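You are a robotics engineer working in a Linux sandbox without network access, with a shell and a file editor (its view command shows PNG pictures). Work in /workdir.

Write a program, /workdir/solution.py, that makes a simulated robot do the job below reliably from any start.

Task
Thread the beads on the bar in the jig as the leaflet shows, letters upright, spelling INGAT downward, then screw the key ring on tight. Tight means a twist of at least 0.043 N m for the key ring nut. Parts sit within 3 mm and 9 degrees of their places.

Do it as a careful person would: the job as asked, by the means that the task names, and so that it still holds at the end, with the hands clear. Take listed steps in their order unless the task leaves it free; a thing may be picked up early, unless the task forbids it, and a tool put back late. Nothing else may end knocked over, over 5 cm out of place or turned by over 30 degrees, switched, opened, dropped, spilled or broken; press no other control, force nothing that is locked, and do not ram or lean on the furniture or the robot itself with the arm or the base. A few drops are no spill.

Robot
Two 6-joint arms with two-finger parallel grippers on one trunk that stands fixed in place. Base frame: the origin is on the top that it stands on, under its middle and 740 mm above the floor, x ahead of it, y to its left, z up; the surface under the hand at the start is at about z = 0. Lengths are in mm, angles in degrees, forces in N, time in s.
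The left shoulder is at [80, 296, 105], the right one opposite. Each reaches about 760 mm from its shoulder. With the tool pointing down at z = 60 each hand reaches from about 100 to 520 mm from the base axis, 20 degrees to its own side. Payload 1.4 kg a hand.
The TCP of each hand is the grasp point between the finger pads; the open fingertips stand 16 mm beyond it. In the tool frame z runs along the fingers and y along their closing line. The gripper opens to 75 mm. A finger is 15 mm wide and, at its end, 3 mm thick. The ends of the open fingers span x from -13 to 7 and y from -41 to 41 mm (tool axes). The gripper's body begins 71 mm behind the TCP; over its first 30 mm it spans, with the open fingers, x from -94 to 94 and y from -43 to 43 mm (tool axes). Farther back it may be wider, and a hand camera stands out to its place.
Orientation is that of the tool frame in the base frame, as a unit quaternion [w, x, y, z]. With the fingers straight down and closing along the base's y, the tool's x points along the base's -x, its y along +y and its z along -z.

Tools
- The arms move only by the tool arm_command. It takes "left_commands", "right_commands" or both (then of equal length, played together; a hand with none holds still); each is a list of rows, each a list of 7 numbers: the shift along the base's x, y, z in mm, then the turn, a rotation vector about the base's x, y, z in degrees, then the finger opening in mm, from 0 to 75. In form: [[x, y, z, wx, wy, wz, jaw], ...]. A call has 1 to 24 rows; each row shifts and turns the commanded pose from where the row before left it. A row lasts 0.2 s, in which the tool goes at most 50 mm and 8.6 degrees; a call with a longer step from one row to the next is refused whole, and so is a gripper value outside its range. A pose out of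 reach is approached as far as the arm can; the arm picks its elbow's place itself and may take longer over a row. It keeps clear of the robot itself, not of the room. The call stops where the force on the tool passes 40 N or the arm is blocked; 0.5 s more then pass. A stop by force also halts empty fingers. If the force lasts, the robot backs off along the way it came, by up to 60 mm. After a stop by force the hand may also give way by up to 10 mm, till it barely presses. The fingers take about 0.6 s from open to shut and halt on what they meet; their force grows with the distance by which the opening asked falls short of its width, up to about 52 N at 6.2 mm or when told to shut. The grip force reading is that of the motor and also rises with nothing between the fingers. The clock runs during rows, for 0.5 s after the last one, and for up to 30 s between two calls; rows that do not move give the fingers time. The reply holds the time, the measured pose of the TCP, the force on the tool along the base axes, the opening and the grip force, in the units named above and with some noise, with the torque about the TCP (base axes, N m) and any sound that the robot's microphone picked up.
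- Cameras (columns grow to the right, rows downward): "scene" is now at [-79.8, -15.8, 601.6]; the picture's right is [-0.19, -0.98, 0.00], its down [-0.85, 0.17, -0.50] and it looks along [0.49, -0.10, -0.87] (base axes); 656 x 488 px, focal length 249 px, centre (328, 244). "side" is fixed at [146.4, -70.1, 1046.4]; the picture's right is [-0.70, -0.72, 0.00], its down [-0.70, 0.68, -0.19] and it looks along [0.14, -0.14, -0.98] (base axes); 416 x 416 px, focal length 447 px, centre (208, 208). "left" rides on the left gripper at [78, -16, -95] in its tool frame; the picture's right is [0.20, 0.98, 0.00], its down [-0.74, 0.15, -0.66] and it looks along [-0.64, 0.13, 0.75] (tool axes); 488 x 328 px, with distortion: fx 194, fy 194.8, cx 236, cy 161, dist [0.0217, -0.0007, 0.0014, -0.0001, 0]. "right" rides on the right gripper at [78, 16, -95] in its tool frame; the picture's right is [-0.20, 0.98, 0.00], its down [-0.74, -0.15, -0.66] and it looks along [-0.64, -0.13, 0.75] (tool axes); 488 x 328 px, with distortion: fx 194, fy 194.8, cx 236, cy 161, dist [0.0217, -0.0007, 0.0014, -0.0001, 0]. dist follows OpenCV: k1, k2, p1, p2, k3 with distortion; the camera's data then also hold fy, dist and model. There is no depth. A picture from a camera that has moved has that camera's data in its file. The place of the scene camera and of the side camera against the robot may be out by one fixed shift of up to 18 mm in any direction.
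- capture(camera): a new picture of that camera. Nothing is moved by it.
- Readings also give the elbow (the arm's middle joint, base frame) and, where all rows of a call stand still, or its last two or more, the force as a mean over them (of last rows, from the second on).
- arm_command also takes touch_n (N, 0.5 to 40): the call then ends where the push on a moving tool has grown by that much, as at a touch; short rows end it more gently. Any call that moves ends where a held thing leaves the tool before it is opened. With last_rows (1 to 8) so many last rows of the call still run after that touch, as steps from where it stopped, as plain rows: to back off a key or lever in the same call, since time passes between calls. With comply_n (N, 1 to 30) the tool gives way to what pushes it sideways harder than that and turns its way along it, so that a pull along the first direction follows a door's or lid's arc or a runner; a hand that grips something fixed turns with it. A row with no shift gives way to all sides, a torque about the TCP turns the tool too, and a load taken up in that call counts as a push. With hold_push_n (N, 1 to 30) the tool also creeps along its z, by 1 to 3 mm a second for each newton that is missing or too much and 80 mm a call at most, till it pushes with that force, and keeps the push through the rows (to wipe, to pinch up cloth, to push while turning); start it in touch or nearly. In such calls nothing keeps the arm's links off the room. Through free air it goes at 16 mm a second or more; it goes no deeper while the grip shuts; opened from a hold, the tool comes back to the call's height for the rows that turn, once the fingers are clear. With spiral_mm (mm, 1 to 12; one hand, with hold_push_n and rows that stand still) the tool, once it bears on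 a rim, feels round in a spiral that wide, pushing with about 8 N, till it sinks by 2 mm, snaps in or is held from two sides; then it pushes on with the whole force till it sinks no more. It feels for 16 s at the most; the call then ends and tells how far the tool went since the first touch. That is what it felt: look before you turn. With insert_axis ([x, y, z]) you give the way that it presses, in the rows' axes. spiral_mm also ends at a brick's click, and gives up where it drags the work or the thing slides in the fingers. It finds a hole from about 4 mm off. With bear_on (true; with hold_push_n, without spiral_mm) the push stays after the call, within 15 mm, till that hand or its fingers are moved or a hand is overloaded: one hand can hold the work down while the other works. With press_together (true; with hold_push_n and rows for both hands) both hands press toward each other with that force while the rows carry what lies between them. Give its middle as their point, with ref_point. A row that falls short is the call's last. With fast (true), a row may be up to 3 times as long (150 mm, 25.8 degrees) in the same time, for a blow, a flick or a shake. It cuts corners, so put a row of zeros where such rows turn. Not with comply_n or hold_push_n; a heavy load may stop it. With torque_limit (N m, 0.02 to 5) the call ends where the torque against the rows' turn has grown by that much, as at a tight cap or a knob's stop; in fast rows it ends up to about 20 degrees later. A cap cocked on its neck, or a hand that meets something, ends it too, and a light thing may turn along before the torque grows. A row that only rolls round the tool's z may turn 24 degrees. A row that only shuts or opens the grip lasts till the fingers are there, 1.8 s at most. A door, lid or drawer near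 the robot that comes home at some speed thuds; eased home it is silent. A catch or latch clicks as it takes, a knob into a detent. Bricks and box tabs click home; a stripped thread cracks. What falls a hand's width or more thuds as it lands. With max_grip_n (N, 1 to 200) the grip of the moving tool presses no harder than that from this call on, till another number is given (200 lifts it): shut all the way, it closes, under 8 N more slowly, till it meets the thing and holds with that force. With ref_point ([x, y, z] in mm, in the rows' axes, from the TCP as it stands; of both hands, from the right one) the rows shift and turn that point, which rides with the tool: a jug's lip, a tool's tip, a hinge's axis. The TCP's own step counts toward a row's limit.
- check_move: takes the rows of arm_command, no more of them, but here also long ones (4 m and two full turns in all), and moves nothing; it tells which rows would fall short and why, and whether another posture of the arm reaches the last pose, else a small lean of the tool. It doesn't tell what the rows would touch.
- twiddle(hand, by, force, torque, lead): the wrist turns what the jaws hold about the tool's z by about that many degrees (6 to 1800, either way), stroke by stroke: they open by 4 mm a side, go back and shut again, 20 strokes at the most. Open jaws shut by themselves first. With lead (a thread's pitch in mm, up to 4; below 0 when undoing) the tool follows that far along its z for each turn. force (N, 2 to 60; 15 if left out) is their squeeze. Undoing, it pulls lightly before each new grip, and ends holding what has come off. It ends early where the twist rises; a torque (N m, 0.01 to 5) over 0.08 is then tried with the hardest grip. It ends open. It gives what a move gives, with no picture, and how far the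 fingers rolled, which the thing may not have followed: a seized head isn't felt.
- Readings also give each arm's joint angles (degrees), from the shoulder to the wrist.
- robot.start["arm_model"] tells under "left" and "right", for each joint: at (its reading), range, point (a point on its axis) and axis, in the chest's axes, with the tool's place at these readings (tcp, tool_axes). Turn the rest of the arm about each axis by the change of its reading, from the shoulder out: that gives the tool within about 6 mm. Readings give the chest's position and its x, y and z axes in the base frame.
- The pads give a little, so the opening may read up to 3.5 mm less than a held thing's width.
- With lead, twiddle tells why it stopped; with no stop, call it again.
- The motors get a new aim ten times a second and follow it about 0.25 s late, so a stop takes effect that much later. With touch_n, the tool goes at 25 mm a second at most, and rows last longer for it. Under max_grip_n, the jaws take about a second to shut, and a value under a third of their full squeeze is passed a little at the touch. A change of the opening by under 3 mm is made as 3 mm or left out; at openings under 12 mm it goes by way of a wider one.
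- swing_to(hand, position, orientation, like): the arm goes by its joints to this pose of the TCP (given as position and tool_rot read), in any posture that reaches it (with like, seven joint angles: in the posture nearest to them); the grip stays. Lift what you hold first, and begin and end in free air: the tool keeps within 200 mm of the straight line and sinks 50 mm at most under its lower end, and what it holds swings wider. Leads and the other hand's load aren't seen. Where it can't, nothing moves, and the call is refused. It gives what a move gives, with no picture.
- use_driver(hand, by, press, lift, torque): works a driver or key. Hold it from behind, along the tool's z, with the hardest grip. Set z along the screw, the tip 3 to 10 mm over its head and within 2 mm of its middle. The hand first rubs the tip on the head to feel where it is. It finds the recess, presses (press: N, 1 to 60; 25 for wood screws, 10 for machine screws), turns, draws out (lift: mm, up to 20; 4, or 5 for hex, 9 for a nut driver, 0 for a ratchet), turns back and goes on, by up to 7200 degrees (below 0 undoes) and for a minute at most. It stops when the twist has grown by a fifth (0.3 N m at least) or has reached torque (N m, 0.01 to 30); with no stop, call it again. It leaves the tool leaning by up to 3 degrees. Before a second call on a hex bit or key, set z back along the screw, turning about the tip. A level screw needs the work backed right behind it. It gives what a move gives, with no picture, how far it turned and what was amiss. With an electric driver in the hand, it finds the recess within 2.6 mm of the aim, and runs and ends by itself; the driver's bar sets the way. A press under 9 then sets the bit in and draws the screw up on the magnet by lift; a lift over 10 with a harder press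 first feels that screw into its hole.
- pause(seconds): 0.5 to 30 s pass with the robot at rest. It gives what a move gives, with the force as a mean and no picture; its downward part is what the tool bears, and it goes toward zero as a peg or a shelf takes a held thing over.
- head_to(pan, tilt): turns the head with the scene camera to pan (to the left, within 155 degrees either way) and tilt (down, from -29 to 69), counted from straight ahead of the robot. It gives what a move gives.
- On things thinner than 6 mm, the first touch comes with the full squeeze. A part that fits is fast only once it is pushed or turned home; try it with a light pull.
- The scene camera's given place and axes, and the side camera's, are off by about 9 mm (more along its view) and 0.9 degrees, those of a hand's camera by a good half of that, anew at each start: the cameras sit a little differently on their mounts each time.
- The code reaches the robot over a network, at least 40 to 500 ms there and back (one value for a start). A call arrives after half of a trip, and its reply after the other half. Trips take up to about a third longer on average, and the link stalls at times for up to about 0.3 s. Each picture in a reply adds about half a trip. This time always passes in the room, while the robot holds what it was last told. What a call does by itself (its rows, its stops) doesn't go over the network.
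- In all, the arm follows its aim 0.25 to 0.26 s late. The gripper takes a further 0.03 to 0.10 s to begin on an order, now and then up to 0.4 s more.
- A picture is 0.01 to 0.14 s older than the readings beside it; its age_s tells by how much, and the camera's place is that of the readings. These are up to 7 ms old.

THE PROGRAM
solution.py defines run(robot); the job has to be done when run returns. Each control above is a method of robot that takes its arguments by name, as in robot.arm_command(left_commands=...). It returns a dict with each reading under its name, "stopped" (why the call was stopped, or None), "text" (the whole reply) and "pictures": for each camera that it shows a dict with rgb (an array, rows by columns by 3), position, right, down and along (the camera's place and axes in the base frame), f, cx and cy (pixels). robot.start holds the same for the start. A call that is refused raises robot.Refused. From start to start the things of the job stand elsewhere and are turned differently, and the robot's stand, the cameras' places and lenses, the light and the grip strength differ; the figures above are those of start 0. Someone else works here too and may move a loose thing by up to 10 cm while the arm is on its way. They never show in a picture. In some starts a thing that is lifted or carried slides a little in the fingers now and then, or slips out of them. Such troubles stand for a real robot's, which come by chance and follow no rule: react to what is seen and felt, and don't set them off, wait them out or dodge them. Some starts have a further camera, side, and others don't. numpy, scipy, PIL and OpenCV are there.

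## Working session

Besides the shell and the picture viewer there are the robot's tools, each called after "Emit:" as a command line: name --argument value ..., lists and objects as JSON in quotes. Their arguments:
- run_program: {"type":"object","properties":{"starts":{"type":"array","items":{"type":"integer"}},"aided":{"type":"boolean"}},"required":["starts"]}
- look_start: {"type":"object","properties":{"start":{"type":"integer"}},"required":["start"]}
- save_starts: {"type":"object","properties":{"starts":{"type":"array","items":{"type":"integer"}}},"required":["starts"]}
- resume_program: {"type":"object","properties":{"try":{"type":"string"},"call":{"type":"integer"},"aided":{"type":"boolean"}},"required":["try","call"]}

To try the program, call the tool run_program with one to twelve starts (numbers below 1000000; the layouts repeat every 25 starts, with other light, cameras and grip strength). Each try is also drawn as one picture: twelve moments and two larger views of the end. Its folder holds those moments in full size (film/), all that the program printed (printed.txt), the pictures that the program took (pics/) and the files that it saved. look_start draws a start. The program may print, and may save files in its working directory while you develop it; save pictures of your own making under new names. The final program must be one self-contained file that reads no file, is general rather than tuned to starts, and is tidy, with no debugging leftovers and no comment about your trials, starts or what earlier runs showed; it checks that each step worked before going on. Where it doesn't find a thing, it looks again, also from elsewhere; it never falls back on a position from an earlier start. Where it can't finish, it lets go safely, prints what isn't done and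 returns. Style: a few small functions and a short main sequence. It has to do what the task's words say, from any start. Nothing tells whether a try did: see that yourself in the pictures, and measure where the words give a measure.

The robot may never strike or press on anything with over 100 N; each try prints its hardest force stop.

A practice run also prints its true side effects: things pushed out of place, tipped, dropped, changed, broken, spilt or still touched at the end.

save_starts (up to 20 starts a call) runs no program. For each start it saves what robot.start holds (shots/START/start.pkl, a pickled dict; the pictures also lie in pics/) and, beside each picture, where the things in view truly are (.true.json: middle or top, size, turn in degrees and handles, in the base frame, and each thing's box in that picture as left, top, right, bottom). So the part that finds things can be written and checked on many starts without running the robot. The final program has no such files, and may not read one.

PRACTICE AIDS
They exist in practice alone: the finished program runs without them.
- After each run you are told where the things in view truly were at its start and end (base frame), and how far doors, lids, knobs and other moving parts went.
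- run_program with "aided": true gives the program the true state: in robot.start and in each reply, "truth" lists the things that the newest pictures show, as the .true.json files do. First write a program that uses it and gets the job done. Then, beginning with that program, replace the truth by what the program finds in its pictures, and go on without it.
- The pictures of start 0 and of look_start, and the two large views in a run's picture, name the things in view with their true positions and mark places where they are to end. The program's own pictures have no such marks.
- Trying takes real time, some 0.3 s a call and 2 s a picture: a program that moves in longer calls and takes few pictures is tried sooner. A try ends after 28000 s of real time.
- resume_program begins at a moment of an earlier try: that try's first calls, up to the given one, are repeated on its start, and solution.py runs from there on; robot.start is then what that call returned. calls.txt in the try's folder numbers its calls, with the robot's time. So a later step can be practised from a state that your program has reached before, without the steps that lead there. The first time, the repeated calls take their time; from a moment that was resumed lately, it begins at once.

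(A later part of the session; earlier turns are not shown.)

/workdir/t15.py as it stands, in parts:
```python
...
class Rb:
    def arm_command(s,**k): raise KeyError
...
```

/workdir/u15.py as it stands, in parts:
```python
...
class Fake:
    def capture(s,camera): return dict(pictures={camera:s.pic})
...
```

View /workdir/runs/070_start606/film.png

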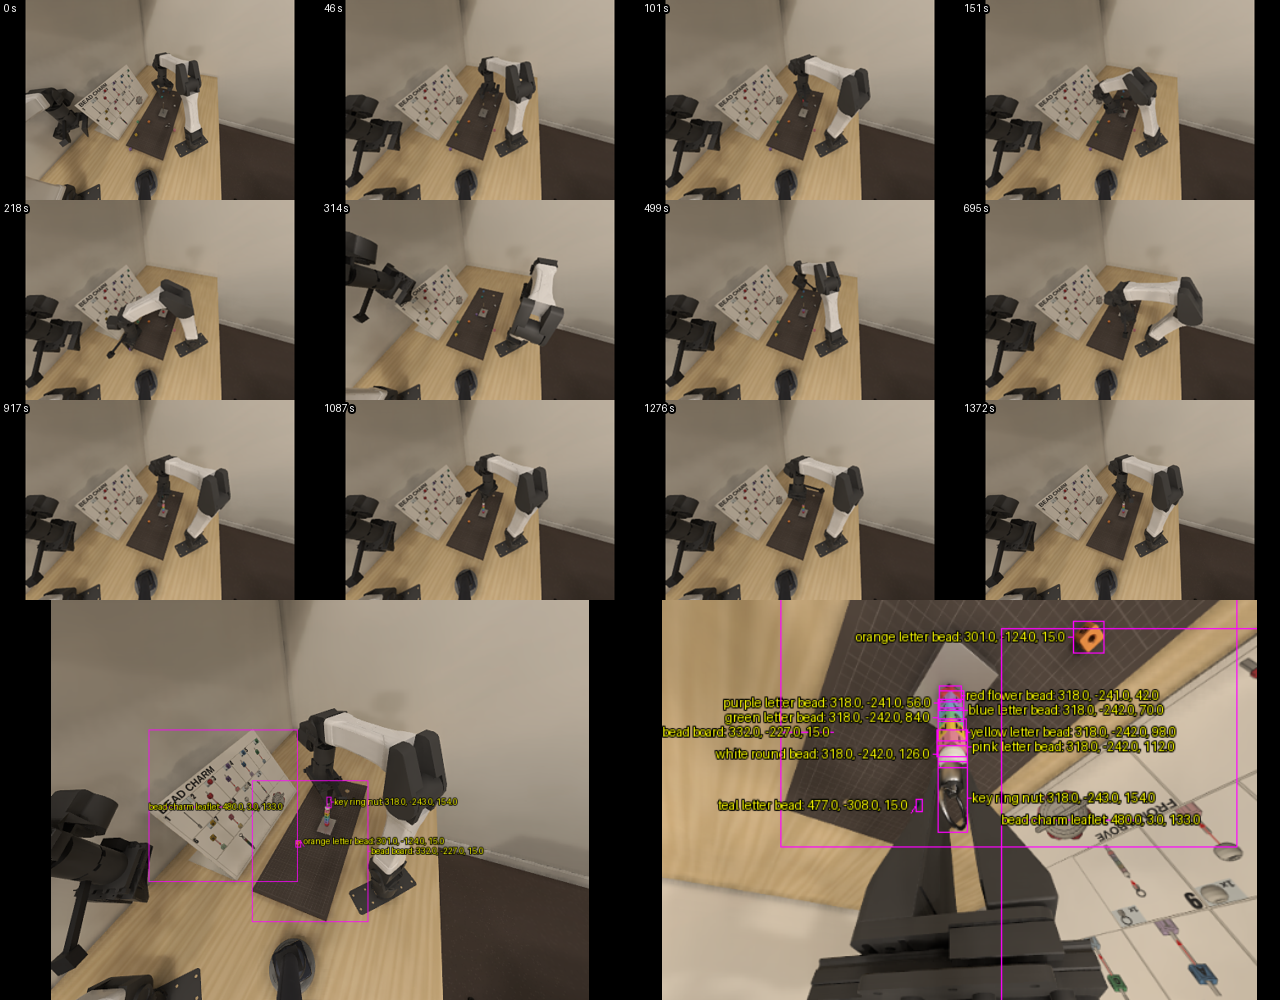

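```bash
cd /workdir; cat dev/tq.py; tail -12 runs/069_start607/calls.txt; cat > solution.py <<'EOF'
import numpy as np
def run(robot):
    def state(tag, r):
        tz = np.mean([r["right_torque"][2]] + [robot.pause(seconds=0.5)["right_torque"][2] for _ in range(3)])
        t = {x["name"]: x for x in robot.capture(camera="right")["truth"]}
        n, b = t.get("key ring nut", {}), t.get("pink letter bead", {})
        print(tag, "w", r["right_joint angles"][6], "tz %.3f" % tz, "op", r["right_opening"],
              "nut", n.get("yaw"), n.get("tilt"), "pink", b.get("yaw"))
    def turn(d):
        return robot.arm_command(right_commands=[[0, 0, 0, 0, 0, d, 0]] + [[0] * 7] * 3)
    print(robot.start["text"].splitlines()[-1])
    state(0, turn(0))
    total = 0
    for d in [2] * 24 + [-2] * 30:
        total += d
        state(total, turn(d))
EOF
```

```text
ROWS=[[3.1, -0.8, 5.5, 1.61, -1.73, 0.49, 0.0], [4.1000000000000005, -0.6000000000000001, -3.1, -0.78, 0.19, -4.22, 0.0], [4.1000000000000005, -0.5, -3.2, -0.76, 0.14, -4.22, 0.0], [-0.0, -0.0, -0.2, 0.17, 0.02, -6.41, 0.0], [-0.0, -0.1, -0.1, 0.16, 0.02, -6.4, 0.0], [-0.0, 0.0, -0.1, 0.16, 0.03, -6.41, 0.0], [-0.0, -0.0, -0.2, 0.15, 0.01, -6.4, 0.0], [-0.0, -0.1, -0.1, 0.16, 0.02, -6.41, 0.0], [-0.1, -0.0, -0.1, 0.16, 0.02, -6.4, 0.0], [0.0, -0.1, -0.1, 0.15, 0.02, -6.41, 0.0], [0.0, -0.0, -0.1, 0.15, 0.01, -6.4, 0.0], [0.0, -0.1, -0.1, 0.15, 0.01, -6.4, 0.0], [0.0, -0.1, -0.1, 0.15, 0.01, -6.4, 0.0], [0.0, -0.0, -0.1, 0.15, 0.01, -6.4, 0.0], [0.0, -0.1, -0.0, 0.15, 0.01, -6.4, 0.0], [0.0, -0.1, -0.1, 0.15, 0.0, -6.4, 0.0], [-8.5, -3.2, 4.4, -0.21, 0.6900000000000001, -3.2, 0.0], [-8.5, -3.2, 4.3, -0.23, 0.65, -3.2, 0.0], [-0.0, 0.1, -0.1, 0.01, -0.05, -6.390000000000001, 0.0], [-0.0, 0.1, -0.0, 0.0, -0.05, -6.4,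 0.0], [-0.1, 0.0, -0.1, 0.0, -0.05, -6.4, 0.0], [-0.0, 0.1, -0.1, 0.0, -0.05, -6.390000000000001, 0.0], [-0.1, 0.0, -0.1, 0.01, -0.05, -6.390000000000001, 0.0], [0.0, 0.0, -0.1, -0.01, -0.05, -6.390000000000001, 0.0], [-0.0, 0.1, -0.1, 0.0, -0.05, -6.390000000000001, 0.0], [-0.1, 0.0, -0.2, -0.0, -0.05, -6.390000000000001, 0.0], [0.0, 0.0, -0.1, -0.0, -0.05, -6.390000000000001, 0.0], [-0.0, 0.1, -0.1, -0.01, -0.05, -6.390000000000001, 0.0], [-0.0, -0.0, -0.1, -0.01, -0.05, -6.390000000000001, 0.0], [-0.0, -0.0, -0.1, -0.0, -0.05, -6.38, 0.0], [-0.1, 0.0, -0.2, -0.01, -0.06, -6.390000000000001, 0.0], [0.0, 0.0, 0.0, -0.0, 0.0, -0.0, 0.0], [0.0, 0.0, 0.0, -0.0, 0.0, -0.0, 0.0], [0.0, 0.0, 0.0, -0.0, 0.0, -0.0, 0.0], [4.7, 8.1, -5.2, 0.86, 0.11, 1.51, 0.0]]

def main(robot):
    def show(r,tag):
        t=robot.truth;print(tag,r['right_joint angles'][-1],'nut',t['key ring nut']['yaw'],'bar',t.get('charm bar',{}).get('yaw'),'white',t['white round bead']['yaw'],'T',r['right_torque'][2],'F',r['right_ft_force'],r['right_opening'],r['right_gripper_force'],(r['stopped'] or '')[:40])
    show(robot.arm_command(right_commands=[[0]*7]*2,max_grip_n=FORCE),'grip')
    k=0
    while k<29:
        n=12 if k==0 else 2 if k<16 else 1
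        robot.arm_command(right_commands=ROWS[k:k+n]);k+=n
        show(robot.pause(seconds=0.5),k)
    show(robot.arm_command(right_commands=[[0]*6+[38]]*2),'open')
FORCE=35
472 1110.3 s arm_command
473 1112.0 s arm_command
474 1113.7 s arm_command
475 1115.4 s arm_command
476 1117.1 s arm_command
477 1119.0 s arm_command
478 1121.6 s arm_command
479 1122.9 s arm_command
480 1125.6 s arm_command
481 1129.5 s arm_command
482 1135.2 s arm_command
483 1136.7 s arm_command
```

Emit:
resume_program --try "069_start607" --call 478 --aided true

```text
start 607: the program ran to its end; ended at 1416 s after 275 calls; force stops 0; side effects: charm eye is still touched; picture: runs/073_start607/film.png
truly, at the start (base frame, mm): red flower bead middle [582.0, -252.0, 15.0], turned -18.0 degrees; purple letter bead middle [482.0, -233.0, 15.0], turned -116.0 degrees; blue letter bead middle [442.0, -421.0, 15.0], turned 74.0 degrees; green letter bead middle [215.0, 34.0, 15.0], turned 130.0 degrees; yellow letter bead middle [546.0, -226.0, 15.0], turned 53.0 degrees; pink letter bead middle [358.0, -117.0, 15.0], turned 123.0 degrees; white round bead middle [297.0, -112.0, 15.0], turned 173.0 degrees; key ring nut middle [586.0, -347.0, 15.0], turned -85.0 degrees; charm bar middle [354.0, -205.0, 76.0], turned -45.0 degrees; bead board middle [368.0, -191.0, 15.0], turned -45.0 degrees; teal letter bead middle [513.0, -272.0, 15.0], turned -55.0 degrees; orange letter bead middle [336.0, -88.0, 15.0], turned -48.0 degrees; bead charm leaflet middle [545.0, 19.0, 133.0], turned -45.0 degrees
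truly, at the end (base frame, mm): red flower bead middle [354.0, -205.0, 42.0], turned -45.0 degrees; purple letter bead middle [354.0, -205.0, 56.0], turned -139.0 degrees; blue letter bead middle [353.0, -205.0, 70.0], turned 43.0 degrees; green letter bead middle [354.0, -205.0, 84.0], turned 133.0 degrees; yellow letter bead middle [354.0, -205.0, 98.0], turned 43.0 degrees; pink letter bead middle [354.0, -204.0, 112.0], turned -139.0 degrees; white round bead middle [354.0, -204.0, 126.0], turned 174.0 degrees; key ring nut middle [354.0, -205.0, 154.0], turned -166.0 degrees; charm bar middle [354.0, -205.0, 77.0], turned -51.0 degrees; bead board middle [368.0, -191.0, 15.0], turned -45.0 degrees; orange letter bead middle [336.0, -89.0, 15.0], turned -48.0 degrees; teal letter bead middle [513.0, -272.0, 15.0], turned -55.0 degrees; bead charm leaflet middle [545.0, 19.0, 133.0], turned -45.0 degrees
098 op 12.5 nut -154.0 0 pink -129.0
16 w 6.8 tz -0.103 op 12.5 nut -152.0 0 pink -129.0
18 w 4.8 tz -0.103 op 12.5 nut -150.0 0 pink -129.0
20 w 3.0 tz -0.088 op 12.5 nut -148.0 0 pink -129.0
22 w 1.1 tz -0.075 op 12.5 nut -146.0 0 pink -129.0
24 w -0.7 tz -0.075 op 12.5 nut -144.0 0 pink -129.0
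26 w -2.5 tz -0.070 op 12.5 nut -142.0 0 pink -129.0
28 w -4.7 tz -0.073 op 12.5 nut -140.0 0 pink -129.0
30 w -6.2 tz -0.050 op 12.5 nut -138.0 0 pink -129.0
32 w -8.2 tz -0.058 op 12.5 nut -136.0 0 pink -129.0
34 w -9.8 tz -0.050 op 12.5 nut -134.0 0 pink -130.0
36 w -11.9 tz -0.053 op 12.5 nut -132.0 0 pink -130.0
38 w -13.7 tz -0.035 op 12.5 nut -130.0 0 pink -130.0
40 w -15.5 tz -0.025 op 12.5 nut -128.0 1 pink -130.0
42 w -17.1 tz -0.035 op 12.5 nut -126.0 1 pink -131.0
44 w -19.3 tz -0.048 op 12.5 nut -124.0 1 pink -130.0
46 w -20.8 tz -0.038 op 12.5 nut -122.0 1 pink -131.0
48 w -22.7 tz -0.028 op 12.5 nut -120.0 1 pink -131.0
46 w -22.5 tz 0.012 op 12.5 nut -120.0 1 pink -131.0
44 w -20.9 tz 0.030 op 12.5 nut -122.0 1 pink -133.0
42 w -19.3 tz 0.020 op 12.5 nut -123.0 1 pink -134.0
40 w -17.3 tz 0.033 op 12.5 nut -126.0 1 pink -134.0
38 w -15.4 tz 0.058 op 12.5 nut -127.0 1 pink -134.0
36 w -13.7 tz 0.035 op 12.5 nut -129.0 1 pink -134.0
34 w -11.9 tz 0.030 op 12.5 nut -131.0 1 pink -134.0
32 w -10.2 tz 0.030 op 12.5 nut -133.0 2 pink -134.0
30 w -8.4 tz 0.048 op 12.5 nut -135.0 2 pink -134.0
28 w -6.5 tz 0.028 op 12.5 nut -137.0 1 pink -134.0
26 w -4.9 tz 0.035 op 12.5 nut -139.0 1 pink -135.0
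24 w -3.2 tz 0.050 op 12.5 nut -141.0 1 pink -135.0
22 w -1.3 tz 0.053 op 12.5 nut -143.0 1 pink -136.0
20 w 0.5 tz 0.073 op 12.5 nut -145.0 1 pink -136.0
18 w 2.3 tz 0.073 op 12.5 nut -147.0 1 pink -136.0
16 w 4.0 tz 0.080 op 12.5 nut -149.0 1 pink -136.0
14 w 5.9 tz 0.085 op 12.5 nut -151.0 1 pink -136.0
12 w 7.7 tz 0.072 op 12.5 nut -153.0 1 pink -137.0
10 w 9.5 tz 0.103 op 12.5 nut -155.0 1 pink -137.0
8 w 11.3 tz 0.073 op 12.5 nut -157.0 1 pink -137.0
6 w 12.9 tz 0.115 op 12.5 nut -158.0 1 pink -137.0
4 w 14.6 tz 0.098 op 12.5 nut -160.0 0 pink -137.0
2 w 16.5 tz 0.100 op 12.5 nut -162.0 0 pink -137.0
0 w 18.2 tz 0.098 op 12.5 nut -164.0 0 pink -137.0
-2 w 19.8 tz 0.150 op 12.5 nut -166.0 0 pink -138.0
-4 w 21.1 tz 0.168 op 12.5 nut -166.0 0 pink -138.0
-6 w 23.0 tz 0.182 op 12.5 nut -166.0 0 pink -138.0
-8 w 24.5 tz 0.200 op 12.5 nut -166.0 0 pink -139.0
-10 w 26.5 tz 0.205 op 12.8 nut -167.0 0 pink -139.0
-12 w 28.3 tz 0.200 op 12.8 nut -166.0 0 pink -139.0
```

Emit:
resume_program --try "069_start606" --call 565 --aided true

```text
start 606: the program ran to its end; ended at 1642 s after 275 calls; force stops 0; side effects: charm eye is still touched; picture: runs/074_start606/film.png
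truly, at the start (base frame, mm): red flower bead middle [518.0, -394.0, 15.0], turned -44.0 degrees; purple letter bead middle [182.0, 33.0, 7.0], turned 173.0 degrees; blue letter bead middle [536.0, -351.0, 15.0], turned -101.0 degrees; green letter bead middle [336.0, -56.0, 11.0], turned -87.0 degrees; yellow letter bead middle [247.0, -20.0, 15.0], turned 106.0 degrees; pink letter bead middle [177.0, -252.0, 7.0], turned -118.0 degrees; white round bead middle [349.0, -355.0, 15.0], turned 132.0 degrees; key ring nut middle [222.0, -227.0, 15.0], turned 1.0 degrees; charm bar middle [318.0, -240.0, 76.0], turned -45.0 degrees; teal letter bead middle [477.0, -308.0, 15.0], turned -55.0 degrees; bead board middle [332.0, -226.0, 15.0], turned -45.0 degrees; orange letter bead middle [301.0, -124.0, 15.0], turned -48.0 degrees; bead charm leaflet middle [480.0, 3.0, 133.0], turned -46.0 degrees
truly, at the end (base frame, mm): red flower bead middle [318.0, -241.0, 42.0], turned -53.0 degrees; purple letter bead middle [318.0, -241.0, 56.0], turned 126.0 degrees; blue letter bead middle [318.0, -241.0, 70.0], turned -53.0 degrees; green letter bead middle [318.0, -241.0, 84.0], turned -53.0 degrees; yellow letter bead middle [318.0, -241.0, 98.0], turned 126.0 degrees; pink letter bead middle [318.0, -241.0, 112.0], turned -144.0 degrees; white round bead middle [318.0, -240.0, 126.0], turned 119.0 degrees; key ring nut middle [318.0, -241.0, 154.0], turned 21.0 degrees; bead board middle [332.0, -227.0, 15.0], turned -45.0 degrees; orange letter bead middle [301.0, -124.0, 15.0], turned -48.0 degrees; teal letter bead middle [477.0, -308.0, 15.0], turned -55.0 degrees; bead charm leaflet middle [480.0, 3.0, 133.0], turned -46.0 degrees
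ink -134.0
12 w -0.9 tz -0.092 op 12.6 nut 34.0 1 pink -134.0
14 w -2.8 tz -0.107 op 12.6 nut 36.0 1 pink -134.0
16 w -4.7 tz -0.107 op 12.6 nut 38.0 1 pink -134.0
18 w -6.4 tz -0.115 op 12.6 nut 40.0 1 pink -134.0
20 w -8.4 tz -0.087 op 12.6 nut 42.0 1 pink -134.0
22 w -10.4 tz -0.088 op 12.6 nut 45.0 1 pink -134.0
24 w -12.0 tz -0.068 op 12.6 nut 46.0 1 pink -134.0
26 w -14.1 tz -0.075 op 12.6 nut 48.0 1 pink -134.0
28 w -15.8 tz -0.058 op 12.6 nut 50.0 1 pink -135.0
30 w -17.7 tz -0.048 op 12.6 nut 52.0 1 pink -135.0
32 w -19.5 tz -0.068 op 12.6 nut 54.0 1 pink -135.0
34 w -21.6 tz -0.050 op 12.6 nut 56.0 1 pink -136.0
36 w -23.5 tz -0.025 op 12.6 nut 58.0 1 pink -136.0
38 w -25.3 tz -0.030 op 12.6 nut 60.0 1 pink -136.0
40 w -27.2 tz -0.022 op 12.6 nut 62.0 1 pink -136.0
42 w -28.8 tz -0.022 op 12.6 nut 64.0 1 pink -136.0
44 w -30.6 tz -0.038 op 12.6 nut 66.0 1 pink -136.0
46 w -32.4 tz -0.037 op 12.6 nut 68.0 1 pink -136.0
48 w -34.6 tz -0.037 op 12.6 nut 70.0 1 pink -136.0
46 w -34.3 tz 0.013 op 12.6 nut 70.0 1 pink -136.0
44 w -32.9 tz 0.015 op 12.6 nut 69.0 1 pink -138.0
42 w -30.9 tz 0.025 op 12.6 nut 67.0 1 pink -139.0
40 w -28.9 tz 0.035 op 12.6 nut 65.0 1 pink -140.0
38 w -27.0 tz 0.045 op 12.6 nut 63.0 1 pink -140.0
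36 w -25.0 tz 0.028 op 12.6 nut 61.0 0 pink -140.0
34 w -23.4 tz 0.025 op 12.6 nut 59.0 0 pink -140.0
32 w -21.7 tz 0.035 op 12.6 nut 57.0 0 pink -140.0
30 w -20.0 tz 0.025 op 12.6 nut 55.0 0 pink -141.0
28 w -18.0 tz 0.013 op 12.6 nut 53.0 0 pink -141.0
26 w -16.3 tz 0.037 op 12.6 nut 51.0 0 pink -141.0
24 w -14.4 tz 0.058 op 12.6 nut 49.0 0 pink -141.0
22 w -12.8 tz 0.048 op 12.6 nut 47.0 0 pink -141.0
20 w -10.7 tz 0.053 op 12.6 nut 45.0 0 pink -141.0
18 w -9.0 tz 0.065 op 12.6 nut 43.0 0 pink -141.0
16 w -7.2 tz 0.073 op 12.6 nut 41.0 0 pink -141.0
14 w -5.5 tz 0.062 op 12.6 nut 39.0 0 pink -141.0
12 w -3.9 tz 0.087 op 12.6 nut 38.0 0 pink -141.0
10 w -2.0 tz 0.060 op 12.6 nut 36.0 0 pink -141.0
8 w -0.2 tz 0.092 op 12.6 nut 34.0 0 pink -141.0
6 w 1.5 tz 0.103 op 12.6 nut 32.0 0 pink -141.0
4 w 3.5 tz 0.115 op 12.6 nut 30.0 0 pink -142.0
2 w 5.2 tz 0.110 op 12.6 nut 28.0 0 pink -142.0
0 w 6.9 tz 0.105 op 12.6 nut 26.0 0 pink -142.0
-2 w 8.8 tz 0.107 op 12.6 nut 24.0 0 pink -142.0
-4 w 10.3 tz 0.153 op 12.6 nut 22.0 0 pink -142.0
-6 w 11.9 tz 0.217 op 12.6 nut 21.0 0 pink -143.0
-8 w 13.3 tz 0.225 op 12.6 nut 21.0 0 pink -143.0
-10 w 15.0 tz 0.245 op 12.6 nut 21.0 0 pink -144.0
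-12 w 16.8 tz 0.245 op 12.6 nut 21.0 0 pink -144.0
```

```bash
cd /workdir; paste runs/073*/printed.txt runs/074*/printed.txt | column -t -s$'\t' | cut -c1-220
```

```text
bash: column: command not found
```

```bash
cd /workdir; cp lib.py solution.py; cmp solution.py runs/069_start606/solution.py && echo same; head -12 runs/073*/printed.txt; head -10 runs/074*/printed.txt
```

```text
same
stopped in row 6 (right hand): the torque grew by the amount asked; the commanded pose is now the measured one
0 w 19.7 tz 0.062 op 12.5 nut -165.0 0 pink -137.0
2 w 18.4 tz -0.007 op 12.5 nut -164.0 0 pink -136.0
4 w 17.1 tz -0.037 op 12.5 nut -162.0 0 pink -134.0
6 w 15.1 tz -0.033 op 12.5 nut -160.0 0 pink -132.0
8 w 13.2 tz -0.037 op 12.5 nut -158.0 0 pink -130.0
10 w 11.7 tz -0.080 op 12.5 nut -157.0 0 pink -129.0
12 w 10.3 tz -0.100 op 12.5 nut -155.0 0 pink -129.0
14 w 8.5 tz -0.098 op 12.5 nut -154.0 0 pink -129.0
16 w 6.8 tz -0.103 op 12.5 nut -152.0 0 pink -129.0
18 w 4.8 tz -0.103 op 12.5 nut -150.0 0 pink -129.0
20 w 3.0 tz -0.088 op 12.5 nut -148.0 0 pink -129.0
stopped in row 8 (right hand): the torque grew by the amount asked; the commanded pose is now the measured one
0 w 9.2 tz 0.030 op 12.6 nut 24.0 1 pink -141.0
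2 w 7.7 tz -0.025 op 12.6 nut 26.0 1 pink -139.0
4 w 5.7 tz -0.030 op 12.6 nut 28.0 1 pink -137.0
6 w 4.0 tz -0.035 op 12.6 nut 29.0 1 pink -135.0
8 w 2.5 tz -0.120 op 12.6 nut 31.0 1 pink -134.0
10 w 0.8 tz -0.118 op 12.6 nut 33.0 1 pink -134.0
12 w -0.9 tz -0.092 op 12.6 nut 34.0 1 pink -134.0
14 w -2.8 tz -0.107 op 12.6 nut 36.0 1 pink -134.0
16 w -4.7 tz -0.107 op 12.6 nut 38.0 1 pink -134.0
```

Emit:
run_program --starts '[611,603,604,608,609,615]'

```text
start 611: the program ran to its end; ended at 1140 s after 413 calls; force stops 0; side effects: none; picture: runs/075_start611/film.png
truly, at the start (base frame, mm): red flower bead middle [580.0, -341.0, 15.0], turned -29.0 degrees; purple letter bead middle [302.0, -108.0, 15.0], turned 8.0 degrees; blue letter bead middle [553.0, -277.0, 15.0], turned 162.0 degrees; green letter bead middle [419.0, -211.0, 15.0], turned 133.0 degrees; yellow letter bead middle [438.0, -351.0, 15.0], turned 126.0 degrees; pink letter bead middle [180.0, 29.0, 7.0], turned -48.0 degrees; white round bead middle [434.0, -247.0, 15.0], turned 100.0 degrees; key ring nut middle [391.0, -363.0, 15.0], turned -63.0 degrees; charm bar middle [354.0, -205.0, 76.0], turned -45.0 degrees; teal letter bead middle [513.0, -272.0, 15.0], turned -55.0 degrees; bead board middle [368.0, -191.0, 15.0], turned -45.0 degrees; orange letter bead middle [336.0, -88.0, 15.0], turned -48.0 degrees; bead charm leaflet middle [585.0, -32.0, 133.0], turned -49.0 degrees
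truly, at the end (base frame, mm): red flower bead middle [354.0, -206.0, 42.0], turned -43.0 degrees; purple letter bead middle [354.0, -206.0, 56.0], turned 48.0 degrees; blue letter bead middle [354.0, -206.0, 70.0], turned -133.0 degrees; green letter bead middle [353.0, -205.0, 84.0], turned 136.0 degrees; yellow letter bead middle [353.0, -205.0, 98.0], turned 136.0 degrees; pink letter bead middle [354.0, -205.0, 112.0], turned 137.0 degrees; white round bead middle [354.0, -205.0, 126.0], turned 105.0 degrees; key ring nut middle [354.0, -205.0, 154.0], turned -164.0 degrees; charm bar middle [354.0, -205.0, 76.0], turned -47.0 degrees; bead board middle [368.0, -191.0, 15.0], turned -45.0 degrees; orange letter bead middle [336.0, -88.0, 15.0], turned -48.0 degrees; teal letter bead middle [513.0, -272.0, 15.0], turned -55.0 degrees
The beads are on the bar and the key ring is tight.

start 603: the program ran to its end; ended at 1230 s after 438 calls; force stops 0; side effects: none; picture: runs/075_start603/film.png
truly, at the start (base frame, mm): red flower bead middle [331.0, -55.0, 15.0], turned 2.0 degrees; purple letter bead middle [209.0, 90.0, 15.0], turned -29.0 degrees; blue letter bead middle [375.0, 43.0, 15.0], turned -55.0 degrees; green letter bead middle [353.0, 227.0, 15.0], turned -124.0 degrees; yellow letter bead middle [182.0, -181.0, 15.0], turned 32.0 degrees; pink letter bead middle [491.0, 196.0, 15.0], turned -150.0 degrees; white round bead middle [409.0, 312.0, 15.0], turned 97.0 degrees; key ring nut middle [68.0, -73.0, 15.0], turned -148.0 degrees; orange letter bead middle [407.0, 88.0, 15.0], turned -138.0 degrees; charm bar middle [290.0, 71.0, 76.0], turned -135.0 degrees; teal letter bead middle [223.0, -88.0, 15.0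], turned -145.0 degrees; bead board middle [304.0, 57.0, 15.0], turned -135.0 degrees; bead charm leaflet middle [516.0, -124.0, 133.0], turned -131.0 degrees
truly, at the end (base frame, mm): red flower bead middle [290.0, 71.0, 42.0], turned -11.0 degrees; purple letter bead middle [290.0, 71.0, 56.0], turned 45.0 degrees; blue letter bead middle [289.0, 71.0, 70.0], turned -45.0 degrees; green letter bead middle [289.0, 71.0, 84.0], turned -136.0 degrees; yellow letter bead middle [289.0, 71.0, 98.0], turned 46.0 degrees; pink letter bead middle [290.0, 71.0, 112.0], turned 136.0 degrees; white round bead middle [289.0, 71.0, 126.0], turned 93.0 degrees; key ring nut middle [290.0, 71.0, 154.0], turned -41.0 degrees; teal letter bead middle [223.0, -88.0, 15.0], turned -145.0 degrees; charm bar middle [290.0, 71.0, 76.0], turned -138.0 degrees; bead board middle [304.0, 57.0, 15.0], turned -135.0 degrees; orange letter bead middle [407.0, 88.0, 15.0], turned -138.0 degrees
The beads are on the bar and the key ring is tight.

start 604: the program ran to its end; ended at 1121 s after 451 calls; force stops 0; side effects: none; picture: runs/075_start604/film.png
truly, at the start (base frame, mm): red flower bead middle [267.0, 20.0, 15.0], turned 36.0 degrees; purple letter bead middle [430.0, 30.0, 15.0], turned 105.0 degrees; blue letter bead middle [100.0, 34.0, 7.0], turned 178.0 degrees; green letter bead middle [274.0, 188.0, 15.0], turned -100.0 degrees; yellow letter bead middle [206.0, 30.0, 15.0], turned 56.0 degrees; pink letter bead middle [491.0, 161.0, 15.0], turned -3.0 degrees; white round bead middle [307.0, -10.0, 15.0], turned 114.0 degrees; key ring nut middle [215.0, 125.0, 15.0], turned 164.0 degrees; orange letter bead middle [407.0, 88.0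, 15.0], turned -138.0 degrees; charm bar middle [290.0, 71.0, 76.0], turned -135.0 degrees; bead board middle [304.0, 57.0, 15.0], turned -135.0 degrees; teal letter bead middle [223.0, -88.0, 15.0], turned -145.0 degrees; bead charm leaflet middle [538.0, -94.0, 133.0], turned -140.0 degrees
truly, at the end (base frame, mm): red flower bead middle [289.0, 70.0, 42.0], turned -75.0 degrees; purple letter bead middle [290.0, 71.0, 56.0], turned 135.0 degrees; blue letter bead middle [290.0, 71.0, 70.0], turned -135.0 degrees; green letter bead middle [290.0, 70.0, 84.0], turned -133.0 degrees; yellow letter bead middle [290.0, 70.0, 98.0], turned 47.0 degrees; pink letter bead middle [290.0, 70.0, 112.0], turned -43.0 degrees; white round bead middle [290.0, 70.0, 126.0], turned 112.0 degrees; key ring nut middle [290.0, 71.0, 154.0], turned -45.0 degrees; charm bar middle [290.0, 71.0, 76.0], turned -138.0 degrees; teal letter bead middle [223.0, -88.0, 15.0], turned -145.0 degrees; bead board middle [304.0, 57.0, 15.0], turned -135.0 degrees; orange letter bead middle [407.0, 88.0, 15.0], turned -138.0 degrees
The beads are on the bar and the key ring is tight.

start 608: the simulator could not run this start; take another

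start 609: the program ran to its end; ended at 1044 s after 391 calls; force stops 0; side effects: none; picture: runs/075_start609/film.png
truly, at the start (base frame, mm): red flower bead middle [418.0, -329.0, 15.0], turned -136.0 degrees; purple letter bead middle [259.0, -88.0, 15.0], turned -99.0 degrees; blue letter bead middle [383.0, -397.0, 7.0], turned -149.0 degrees; green letter bead middle [447.0, -109.0, 15.0], turned 63.0 degrees; yellow letter bead middle [215.0, -62.0, 15.0], turned -151.0 degrees; pink letter bead middle [338.0, -153.0, 15.0], turned 118.0 degrees; white round bead middle [232.0, -191.0, 15.0], turned -103.0 degrees; key ring nut middle [504.0, -457.0, 9.0], turned -110.0 degrees; charm bar middle [354.0, -205.0, 76.0], turned -45.0 degrees; teal letter bead middle [513.0, -272.0, 15.0], turned -55.0 degrees; bead board middle [368.0, -191.0, 15.0], turned -45.0 degrees; orange letter bead middle [336.0, -88.0, 15.0], turned -48.0 degrees; bead charm leaflet middle [591.0, -29.0, 133.0], turned -43.0 degrees
truly, at the end (base frame, mm): red flower bead middle [353.0, -205.0, 42.0], turned -165.0 degrees; purple letter bead middle [353.0, -205.0, 56.0], turned -135.0 degrees; blue letter bead middle [353.0, -206.0, 70.0], turned -135.0 degrees; green letter bead middle [353.0, -206.0, 84.0], turned 136.0 degrees; yellow letter bead middle [353.0, -206.0, 98.0], turned -136.0 degrees; pink letter bead middle [353.0, -206.0, 112.0], turned 135.0 degrees; white round bead middle [353.0, -206.0, 126.0], turned -97.0 degrees; key ring nut middle [354.0, -205.0, 154.0], turned 15.0 degrees; charm bar middle [354.0, -205.0, 76.0], turned -48.0 degrees; bead board middle [368.0, -191.0, 15.0], turned -45.0 degrees; orange letter bead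 middle [336.0, -88.0, 15.0], turned -48.0 degrees; teal letter bead middle [513.0, -272.0, 15.0], turned -55.0 degrees
The beads are on the bar and the key ring is tight.

start 615: the program ran to its end; ended at 1219 s after 431 calls; force stops 0; side effects: none; picture: runs/075_start615/film.png
truly, at the start (base frame, mm): red flower bead middle [428.0, -334.0, 15.0], turned -104.0 degrees; purple letter bead middle [342.0, -62.0, 15.0], turned -162.0 degrees; blue letter bead middle [528.0, -247.0, 15.0], turned -127.0 degrees; green letter bead middle [138.0, 21.0, 15.0], turned 44.0 degrees; yellow letter bead middle [339.0, -257.0, 15.0], turned -157.0 degrees; pink letter bead middle [383.0, -106.0, 15.0], turned 160.0 degrees; white round bead middle [254.0, 40.0, 15.0], turned 26.0 degrees; key ring nut middle [585.0, -310.0, 7.0], turned 138.0 degrees; teal letter bead middle [477.0, -237.0, 15.0], turned -55.0 degrees; charm bar middle [318.0, -170.0, 76.0], turned -45.0 degrees; bead board middle [332.0, -156.0, 15.0], turned -45.0 degrees; orange letter bead middle [301.0, -53.0, 15.0], turned -48.0 degrees; bead charm leaflet middle [542.0, -23.0, 133.0], turned -46.0 degrees
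truly, at the end (base frame, mm): red flower bead middle [318.0, -169.0, 42.0], turned -105.0 degrees; purple letter bead middle [318.0, -170.0, 56.0], turned -134.0 degrees; blue letter bead middle [318.0, -170.0, 70.0], turned -134.0 degrees; green letter bead middle [318.0, -170.0, 84.0], turned -44.0 degrees; yellow letter bead middle [318.0, -170.0, 98.0], turned -134.0 degrees; pink letter bead middle [319.0, -170.0, 112.0], turned -135.0 degrees; white round bead middle [319.0, -170.0, 126.0], turned 13.0 degrees; key ring nut middle [318.0, -170.0, 154.0], turned -165.0 degrees; charm bar middle [318.0, -170.0, 76.0], turned -47.0 degrees; bead board middle [332.0, -156.0, 15.0], turned -45.0 degrees; orange letter bead middle [300.0, -53.0, 15.0], turned -48.0 degrees; teal letter bead middle [477.0, -237.0, 15.0], turned -55.0 degrees
The beads are on the bar and the key ring is tight.
```

Emit:
run_program --starts '[633]'

```text
start 633: the program ran to its end; ended at 1218 s after 472 calls; force stops 0; side effects: none; picture: runs/076_start633/film.png
truly, at the start (base frame, mm): red flower bead middle [289.0, -175.0, 15.0], turned 107.0 degrees; purple letter bead middle [397.0, -76.0, 15.0], turned -136.0 degrees; blue letter bead middle [459.0, -482.0, 7.0], turned -149.0 degrees; green letter bead middle [134.0, -36.0, 15.0], turned -87.0 degrees; yellow letter bead middle [255.0, -154.0, 15.0], turned 28.0 degrees; pink letter bead middle [229.0, -81.0, 15.0], turned 174.0 degrees; white round bead middle [389.0, -13.0, 7.0], turned 68.0 degrees; key ring nut middle [507.0, -419.0, 15.0], turned -98.0 degrees; charm bar middle [354.0, -205.0, 76.0], turned -45.0 degrees; teal letter bead middle [513.0, -272.0, 15.0], turned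 -55.0 degrees; bead board middle [368.0, -191.0, 15.0], turned -45.0 degrees; orange letter bead middle [336.0, -88.0, 15.0], turned -48.0 degrees; bead charm leaflet middle [523.0, 13.0, 133.0], turned -41.0 degrees
truly, at the end (base frame, mm): red flower bead middle [354.0, -205.0, 42.0], turned 19.0 degrees; purple letter bead middle [354.0, -205.0, 56.0], turned -134.0 degrees; blue letter bead middle [354.0, -206.0, 70.0], turned 46.0 degrees; green letter bead middle [354.0, -205.0, 84.0], turned -132.0 degrees; yellow letter bead middle [354.0, -205.0, 98.0], turned -42.0 degrees; pink letter bead middle [354.0, -205.0, 112.0], turned 135.0 degrees; white round bead middle [354.0, -205.0, 126.0], turned -11.0 degrees; key ring nut middle [354.0, -205.0, 154.0], turned -164.0 degrees; bead board middle [368.0, -191.0, 15.0], turned -45.0 degrees; teal letter bead middle [513.0, -272.0, 15.0], turned -55.0 degrees; orange letter bead middle [336.0, -88.0, 15.0], turned -48.0 degrees; bead charm leaflet middle [523.0, 13.0, 133.0], turned -41.0 degrees
The beads are on the bar and the key ring is tight.
```

```bash
cd /workdir; export OMP_NUM_THREADS=1; cat src/80_handle* src/82_stack* src/90_main*
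```

```text
# ---------------------------------------------------------------- handling

AROUND, OVER_TIP, ON_BAR = np.array([[1.2, 1.2, 1.2, 2.5, 2.5, 4], [0.6, 0.6, 1.5, 3, 3, 5], [1, 1, 1.5, 3, 3, 5]])
TRIES_AT_TIP = 1.3 * np.array([0 * X, X, -X, Y, -Y])


def approach(bench, arm, part, plan):
    """Brings the open fingers down over a part; tells whether the plan still suits what shows from there."""
    planned, arm.jaw = part.pose, plan.jaw
    bench.travel(arm, arm.joints(shifted(planned @ plan.grasp, HOVER)))
    for rise in (8, None):
        view = bench.look(arm)
        if not examine(bench, part, view) and is_gone(part, view):
            raise Trouble("the %s has moved" % part.name)
        if part.shape == "round":
            part.put(part.pose @ pose(spin(Z, turn_of(inv(part.pose) @ planned)[2])))
        if norm(change(planned, part.pose) / np.repeat([6, 14], 3)) > 1:
            arm.glide(shifted(planned @ plan.grasp, HOVER))
            return False
        if rise:
            arm.glide(shifted(part.pose @ plan.grasp, rise * Z))
    return True


def take(bench, arm, part, plan):
    """Grips the part between the fingers and lifts it."""
    if arm.settle(part.pose @ plan.grasp, AROUND) > 2.5:
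        raise Trouble("the fingers do not get around the " + part.name)
    opening = arm.grip(0)
    if not arm.holds() or plan.threads and abs(opening + 0.6 - part.width) > 1.5:
        raise Trouble("the fingers do not close well on the " + part.name)
    bench.look(arm)
    held = inv(arm.tool()) @ part.pose
    held[:3, :3] = turn(np.degrees(np.cross(held[:3, :3] @ plan.grasp[:3, 1], Y))) @ held[:3, :3]
    held[1, 3] = inv(plan.grasp)[1, 3]
    arm.load, arm.held, part.pose, part.sightings, part.perch = part, held, None, [], 0
    if not arm.glide(shifted(arm.tool(), HOVER)):
        raise Trouble("the %s did not come up" % part.name)


def carry(bench, arm, goal):
    """Takes the part in the fingers to a pose, and gets the hand's bearings there."""
    bench.travel(arm, arm.joints(goal @ inv(arm.held)))
    bench.look(arm)
    if not arm.holds():
        raise Trouble("the %s slipped out" % arm.load.name)


def release(arm, jaw, rise):
    arm.grip(jaw)
    arm.load = None
    arm.glide(shifted(arm.tool(), rise * Z))


def set_down(bench, arm, plan):
    part = arm.load
    end = shifted(part.grounded(plan.end @ plan.grasp @ arm.held), 0.5 * Z)
    carry(bench, arm, shifted(end, HOVER))
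    arm.glide(shifted(end, 6 * Z) @ inv(arm.held))
    bench.look(arm)
    arm.settle(end, np.array([4, 4, 1, 3, 3, 6]), arm.held, tries=3)
    part.put(part.resting(arm.tool() @ arm.held)[0])
    release(arm, plan.jaw, HOVER[2])


def slip_over_tip(arm, end, depths):
    """Lowers the part in the fingers on the bar's tip; tells whether it sinks so deep."""
    bottom = arm.held @ pose(at=-7 * Z)
    arm.settle(shifted(end, -4.5 * Z), OVER_TIP, bottom)
    for depth in depths:
        goal = shifted(end, -(7 + depth) * Z)
        if arm.settle(goal, ON_BAR, bottom, tries=3) > 9 or (arm.tool() @ bottom - goal)[2, 3] > 2.2:
            return False
    return True


def thread(bench, arm, plan):
    """Slips the part in the fingers over the bar's tip, feeling for its hole, and lets it go."""
    part = arm.load
    carry(bench, arm, shifted(plan.end, 16 * Z))
    for offset in TRIES_AT_TIP @ spin(Z, -arm.heading(BAR)):
        arm.glide(shifted(plan.end, offset + 8 * Z) @ inv(arm.held))
        bench.look(arm)
        if slip_over_tip(arm, shifted(plan.end, offset), [4] if part.shape == "nut" else [4, 10]):
            part.put(arm.tool() @ arm.held)
            return release(arm, plan.jaw, 38)
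        if not arm.holds():
            break
    raise Trouble("the %s does not go on the bar" % part.name)


def free_hand(bench, arm):
    """After a mishap, puts down what a hand holds and takes it up out of the way."""
    part, arm.doubt = arm.load, 1
    for rise in (25, 0, 0):
        with suppress(Trouble):
            if part and arm.holds():
                arm.glide(shifted(arm.tool(), rise * Z))
                grasps, jaw = inv(arm.held)[None], arm.opening + SPARE
                return set_down(bench, arm, plan_setting_down(bench, arm, part, grasps, np.array([8.0]), jaw, 2))
    if arm.load:
        part.put(part.resting(arm.tool() @ arm.held)[0])
    with suppress(Trouble):
        release(arm, max(arm.jaw, 30), 25)


def pick_up(bench, arm, part):
    """Gets a part into the fingers; gives the plan by which it is held."""
    for _ in range(3):
        plan = best_plan(bench, arm, part)
        bench.failed_grasps.append(part.pose @ plan.grasp)
        if approach(bench, arm, part, plan):
            take(bench, arm, part, plan)
            bench.failed_grasps.pop()
            return plan
    raise Trouble("the %s does not lie still" % part.name)


def choose_arm(bench, part, mishaps):
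    """The arm that threads; but after each two mishaps the other one, unless it stands too far off."""
    arm, helper = bench.arms
    place = np.zeros(2) if part.pose is None else part.pose[:2, 3]
    return helper if mishaps % 3 == 2 and norm(place - helper.stand[:2, 3]) < 600 else arm


def bring_to_bar(bench, part):
    """Works on a part, setting it upright if need be, till it has left the fingers over the bar's tip."""
    mishaps = 0
    for _ in range(16):
        arm = choose_arm(bench, part, mishaps)
        try:
            get_ready(bench, arm)
            find(bench, arm, part)
            plan = pick_up(bench, arm, part)
            (thread if plan.threads else set_down)(bench, arm, plan)
            mishaps = 0
        except Trouble as trouble:
            print("Trying again: %s." % trouble)
            mishaps += 1
            free_hand(bench, arm)
        if part.pose is None and mishaps > 3:
            break
        if part.pose is not None and norm(part.pose[:2, 3] - BAR) < 10:
            return
    raise Trouble("the %s does not get to the bar" % part.name)


# ---------------------------------------------------------------- the stack on the bar

BAR_JAW, SQUARE, ASKEW, NUDGE = 44, 4, 9, 14
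WAY_IN = np.array([[45, 0, 26], [22, 0, 21], [0, 0, 16], [0, 0, 2.0]])


def match_on_bar(bench, bead, view):
    """How well a bead shows on top of the stack, and by how many degrees it is turned from square."""
    view.board, view.clutter = ~view.hidden, view.hidden
    place, angles = bench.next_place(), np.arange(0, bead.period, 3)
    poses = pose(spin(Z, angles + LEAD)[:, None], place + lattice([-1, 0, 1], [-1, 0, 1], span(-3, 3, 1.5)))
    sighted = sighting(view, bead, place)
    scores = np.array([evidence(bead, some, sighted).sum(0) for some in poses])
    mean = np.exp(10 * scores).sum(1) @ np.exp(2j * np.pi * angles / bead.period)
    return support(bead, poses.reshape(-1, 4, 4)[scores.argmax()], sighted), np.angle(mean) / 2 / np.pi * bead.period


def about_bar(angles):
    return pose(spin(Z, angles), [*BAR, 0]) @ pose(at=[*-BAR, 0])


def plan_squaring(bench, arm, bead):
    """The tool's poses on its way to a bead on the bar: from the side, leaning to pass the bar's tip."""
    headings, pitches = lattice(range(LEAD, 360, 90 if bead.shape == "cube" else 10), span(-30, 10, 5)).T
    ways = facing(headings[:, None], pitches[:, None], bench.next_place() + WAY_IN @ spin(Z, -headings))
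    q = arm.joints(np.concatenate([ways, about_bar([-NUDGE, NUDGE]) @ ways[:, -1:]], 1))
    room = np.minimum(arm.leeway(q), bench.clearance(arm, q, BAR_JAW, bead) - 6).min(1)
    if room.max() < -3:
        raise Trouble("the hand cannot get at it")
    return ways[room.argmax()]


def square_up(bench, arm, bead):
    """Looks closely at a bead on the bar, and turns it bit by bit till it is square to the board."""
    (beside, _, above, around), hold = plan_squaring(bench, arm, bead), pose(at=HOLD)
    arm.jaw = BAR_JAW
    bench.travel(arm, arm.joints(beside))
    try:
        for allowed in [SQUARE] * 4 + [ASKEW] * 3:
            arm.glide(above)
            shows, askew = match_on_bar(bench, bead, bench.look(arm))
            if shows < SEEN or abs(askew) <= allowed:
                return
            if arm.settle(about_bar(np.clip(askew, -NUDGE, NUDGE)) @ around @ hold, ON_BAR, hold, tries=6) < 2.5:
                arm.grip(0)
                arm.glide(around)
                arm.grip(BAR_JAW)
        raise Trouble("it does not follow the fingers")
    finally:
        arm.grip(BAR_JAW)
        arm.glide(above)
        arm.glide(beside)


def seat(bench, arm, bead):
    """Tells whether a bead shows in its place on the bar. If so, sees to it that it sits square."""
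    bead.pose = None
    for aside in (0, 50, -50):
        with suppress(Trouble):
            shows, askew = match_on_bar(bench, bead, bench.look_at(arm, bench.next_place(), 150, aside))
            if shows > SEEN:
                break
    else:
        return False
    try:
        if bead.shape == "flower" or bead.shape == "cube" and abs(askew) > SQUARE:
            square_up(bench, arm, bead)
    except Trouble as trouble:
        print("The %s may sit askew: %s." % (bead.name, trouble))
    return True


# ---------------------------------------------------------------- the job

def mount(bench, part):
    """Gets a bead on the bar, or the key ring on its tip and tight."""
    for _ in range(5):
        bring_to_bar(bench, part)
        if (screw_on if part.shape == "nut" else seat)(bench, bench.arms[0], part):
            bench.threaded += 1
            return
    raise Trouble("the %s does not stay on the bar" % part.name)


def run(robot):
    try:
        bench = Bench(robot)
    except Trouble as trouble:
        print("Nothing is done: %s." % trouble)
        return
    try:
        for arm in bench.arms:
            leave_leaflet(bench, arm)
        get_ready(bench, bench.arms[0])
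        for part in bench.parts[:len(CHARM)]:
            mount(bench, part)
        print("The beads are on the bar and the key ring is tight.")
    except Exception as trouble:
        missing = ", ".join(part.name for part in bench.parts[bench.threaded:len(CHARM)])
        print("Not done (%s). Still to be put on: %s." % (trouble, missing))
    for arm in bench.arms:
        if arm.load:
            free_hand(bench, arm)
        fold(bench, arm)
```

```bash
cd /workdir; export OMP_NUM_THREADS=1; A="075_start611:368,-191,-45 075_start603:304,57,-135 075_start604:304,57,-135 075_start609:368,-191,-45 075_start615:332,-156,-45 076_start633:368,-191,-45"; python3 stack.py $A; cp tmp/m.png tmp/m1.png;  python3 gview.py $A; python3 -c "
import cv2,numpy as np
a=cv2.imread('tmp/m1.png');b=cv2.imread('tmp/m.png');w=max(a.shape[1],b.shape[1])
cv2.imwrite('tmp/m.png',np.vstack([np.pad(x,((0,0),(0,w-x.shape[1]),(0,0))) for x in (a,b[:208])]))"; cmp solution.py runs/076_start633/solution.py && echo same; grep -nE "open\(|pickle|truth|imwrite|import " solution.py; grep -n "print(" solution.py; grep -h "Trying\|askew\|Not done" runs/06[6-9]*/printed.txt runs/07[56]*/printed.txt | cut -c1-110 | sort | uniq -c; grep -l "left the tool" runs/06[6-9]*/printed.txt runs/07[56]*/printed.txt
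```

```text
same
7:import itertools
8:from collections import namedtuple
9:from contextlib import suppress
11:import cv2
12:import numpy as np
13:from numpy.linalg import inv, norm
14:from scipy.optimize import least_squares
15:from scipy.spatial.distance import cdist
16:from scipy.spatial.transform import Rotation
1499:            print("Trying again: %s." % trouble)
1577:        print("The %s may sit askew: %s." % (bead.name, trouble))
1660:        print("Nothing is done: %s." % trouble)
1668:        print("The beads are on the bar and the key ring is tight.")
1671:        print("Not done (%s). Still to be put on: %s." % (trouble, missing))
      1 Trying again: the fingers do not get around the purple bead.
      1 Trying again: the fingers do not get around the red bead.
      1 Trying again: the red bead does not lie still.
      1 Trying again: the right arm was stopped: stopped in row 11 (right hand): the held thing left the tool; the com
      1 Trying again: the right arm was stopped: stopped in row 14 (right hand): the held thing left the tool; the com
      1 Trying again: the right arm was stopped: stopped in row 20 (right hand): the held thing left the tool; the com
      1 Trying again: the right arm was stopped: stopped in row 23 (right hand): the held thing left the tool; the com
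      1 Trying again: the right arm was stopped: stopped in row 6 (right hand): the held thing left the tool; the comm
      1 Trying again: the white bead did not come up.
      1 Trying again: the yellow bead did not come up.
runs/067_start420/printed.txt
runs/069_start605/printed.txt
runs/069_start606/printed.txt
```

View /workdir/tmp/m.png

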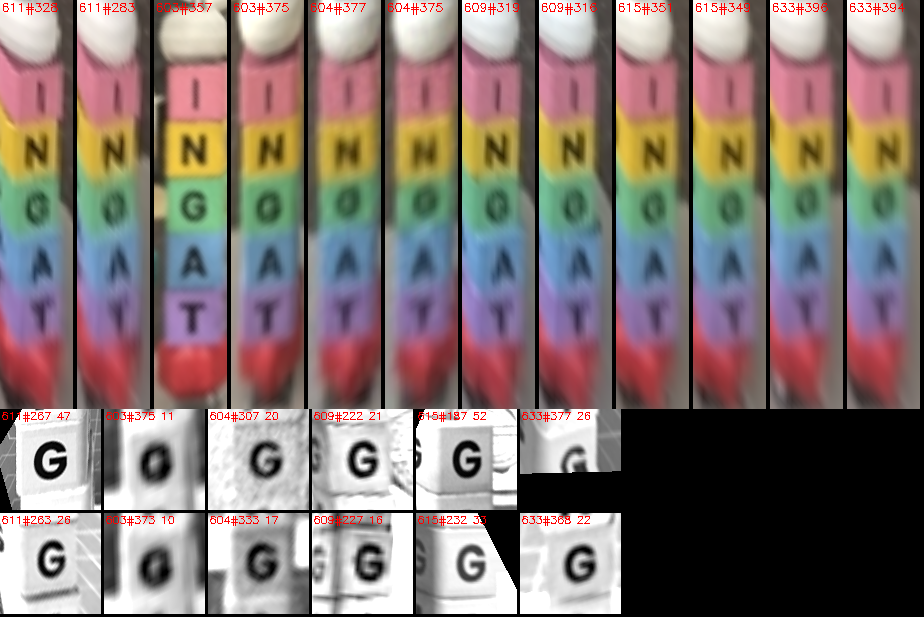

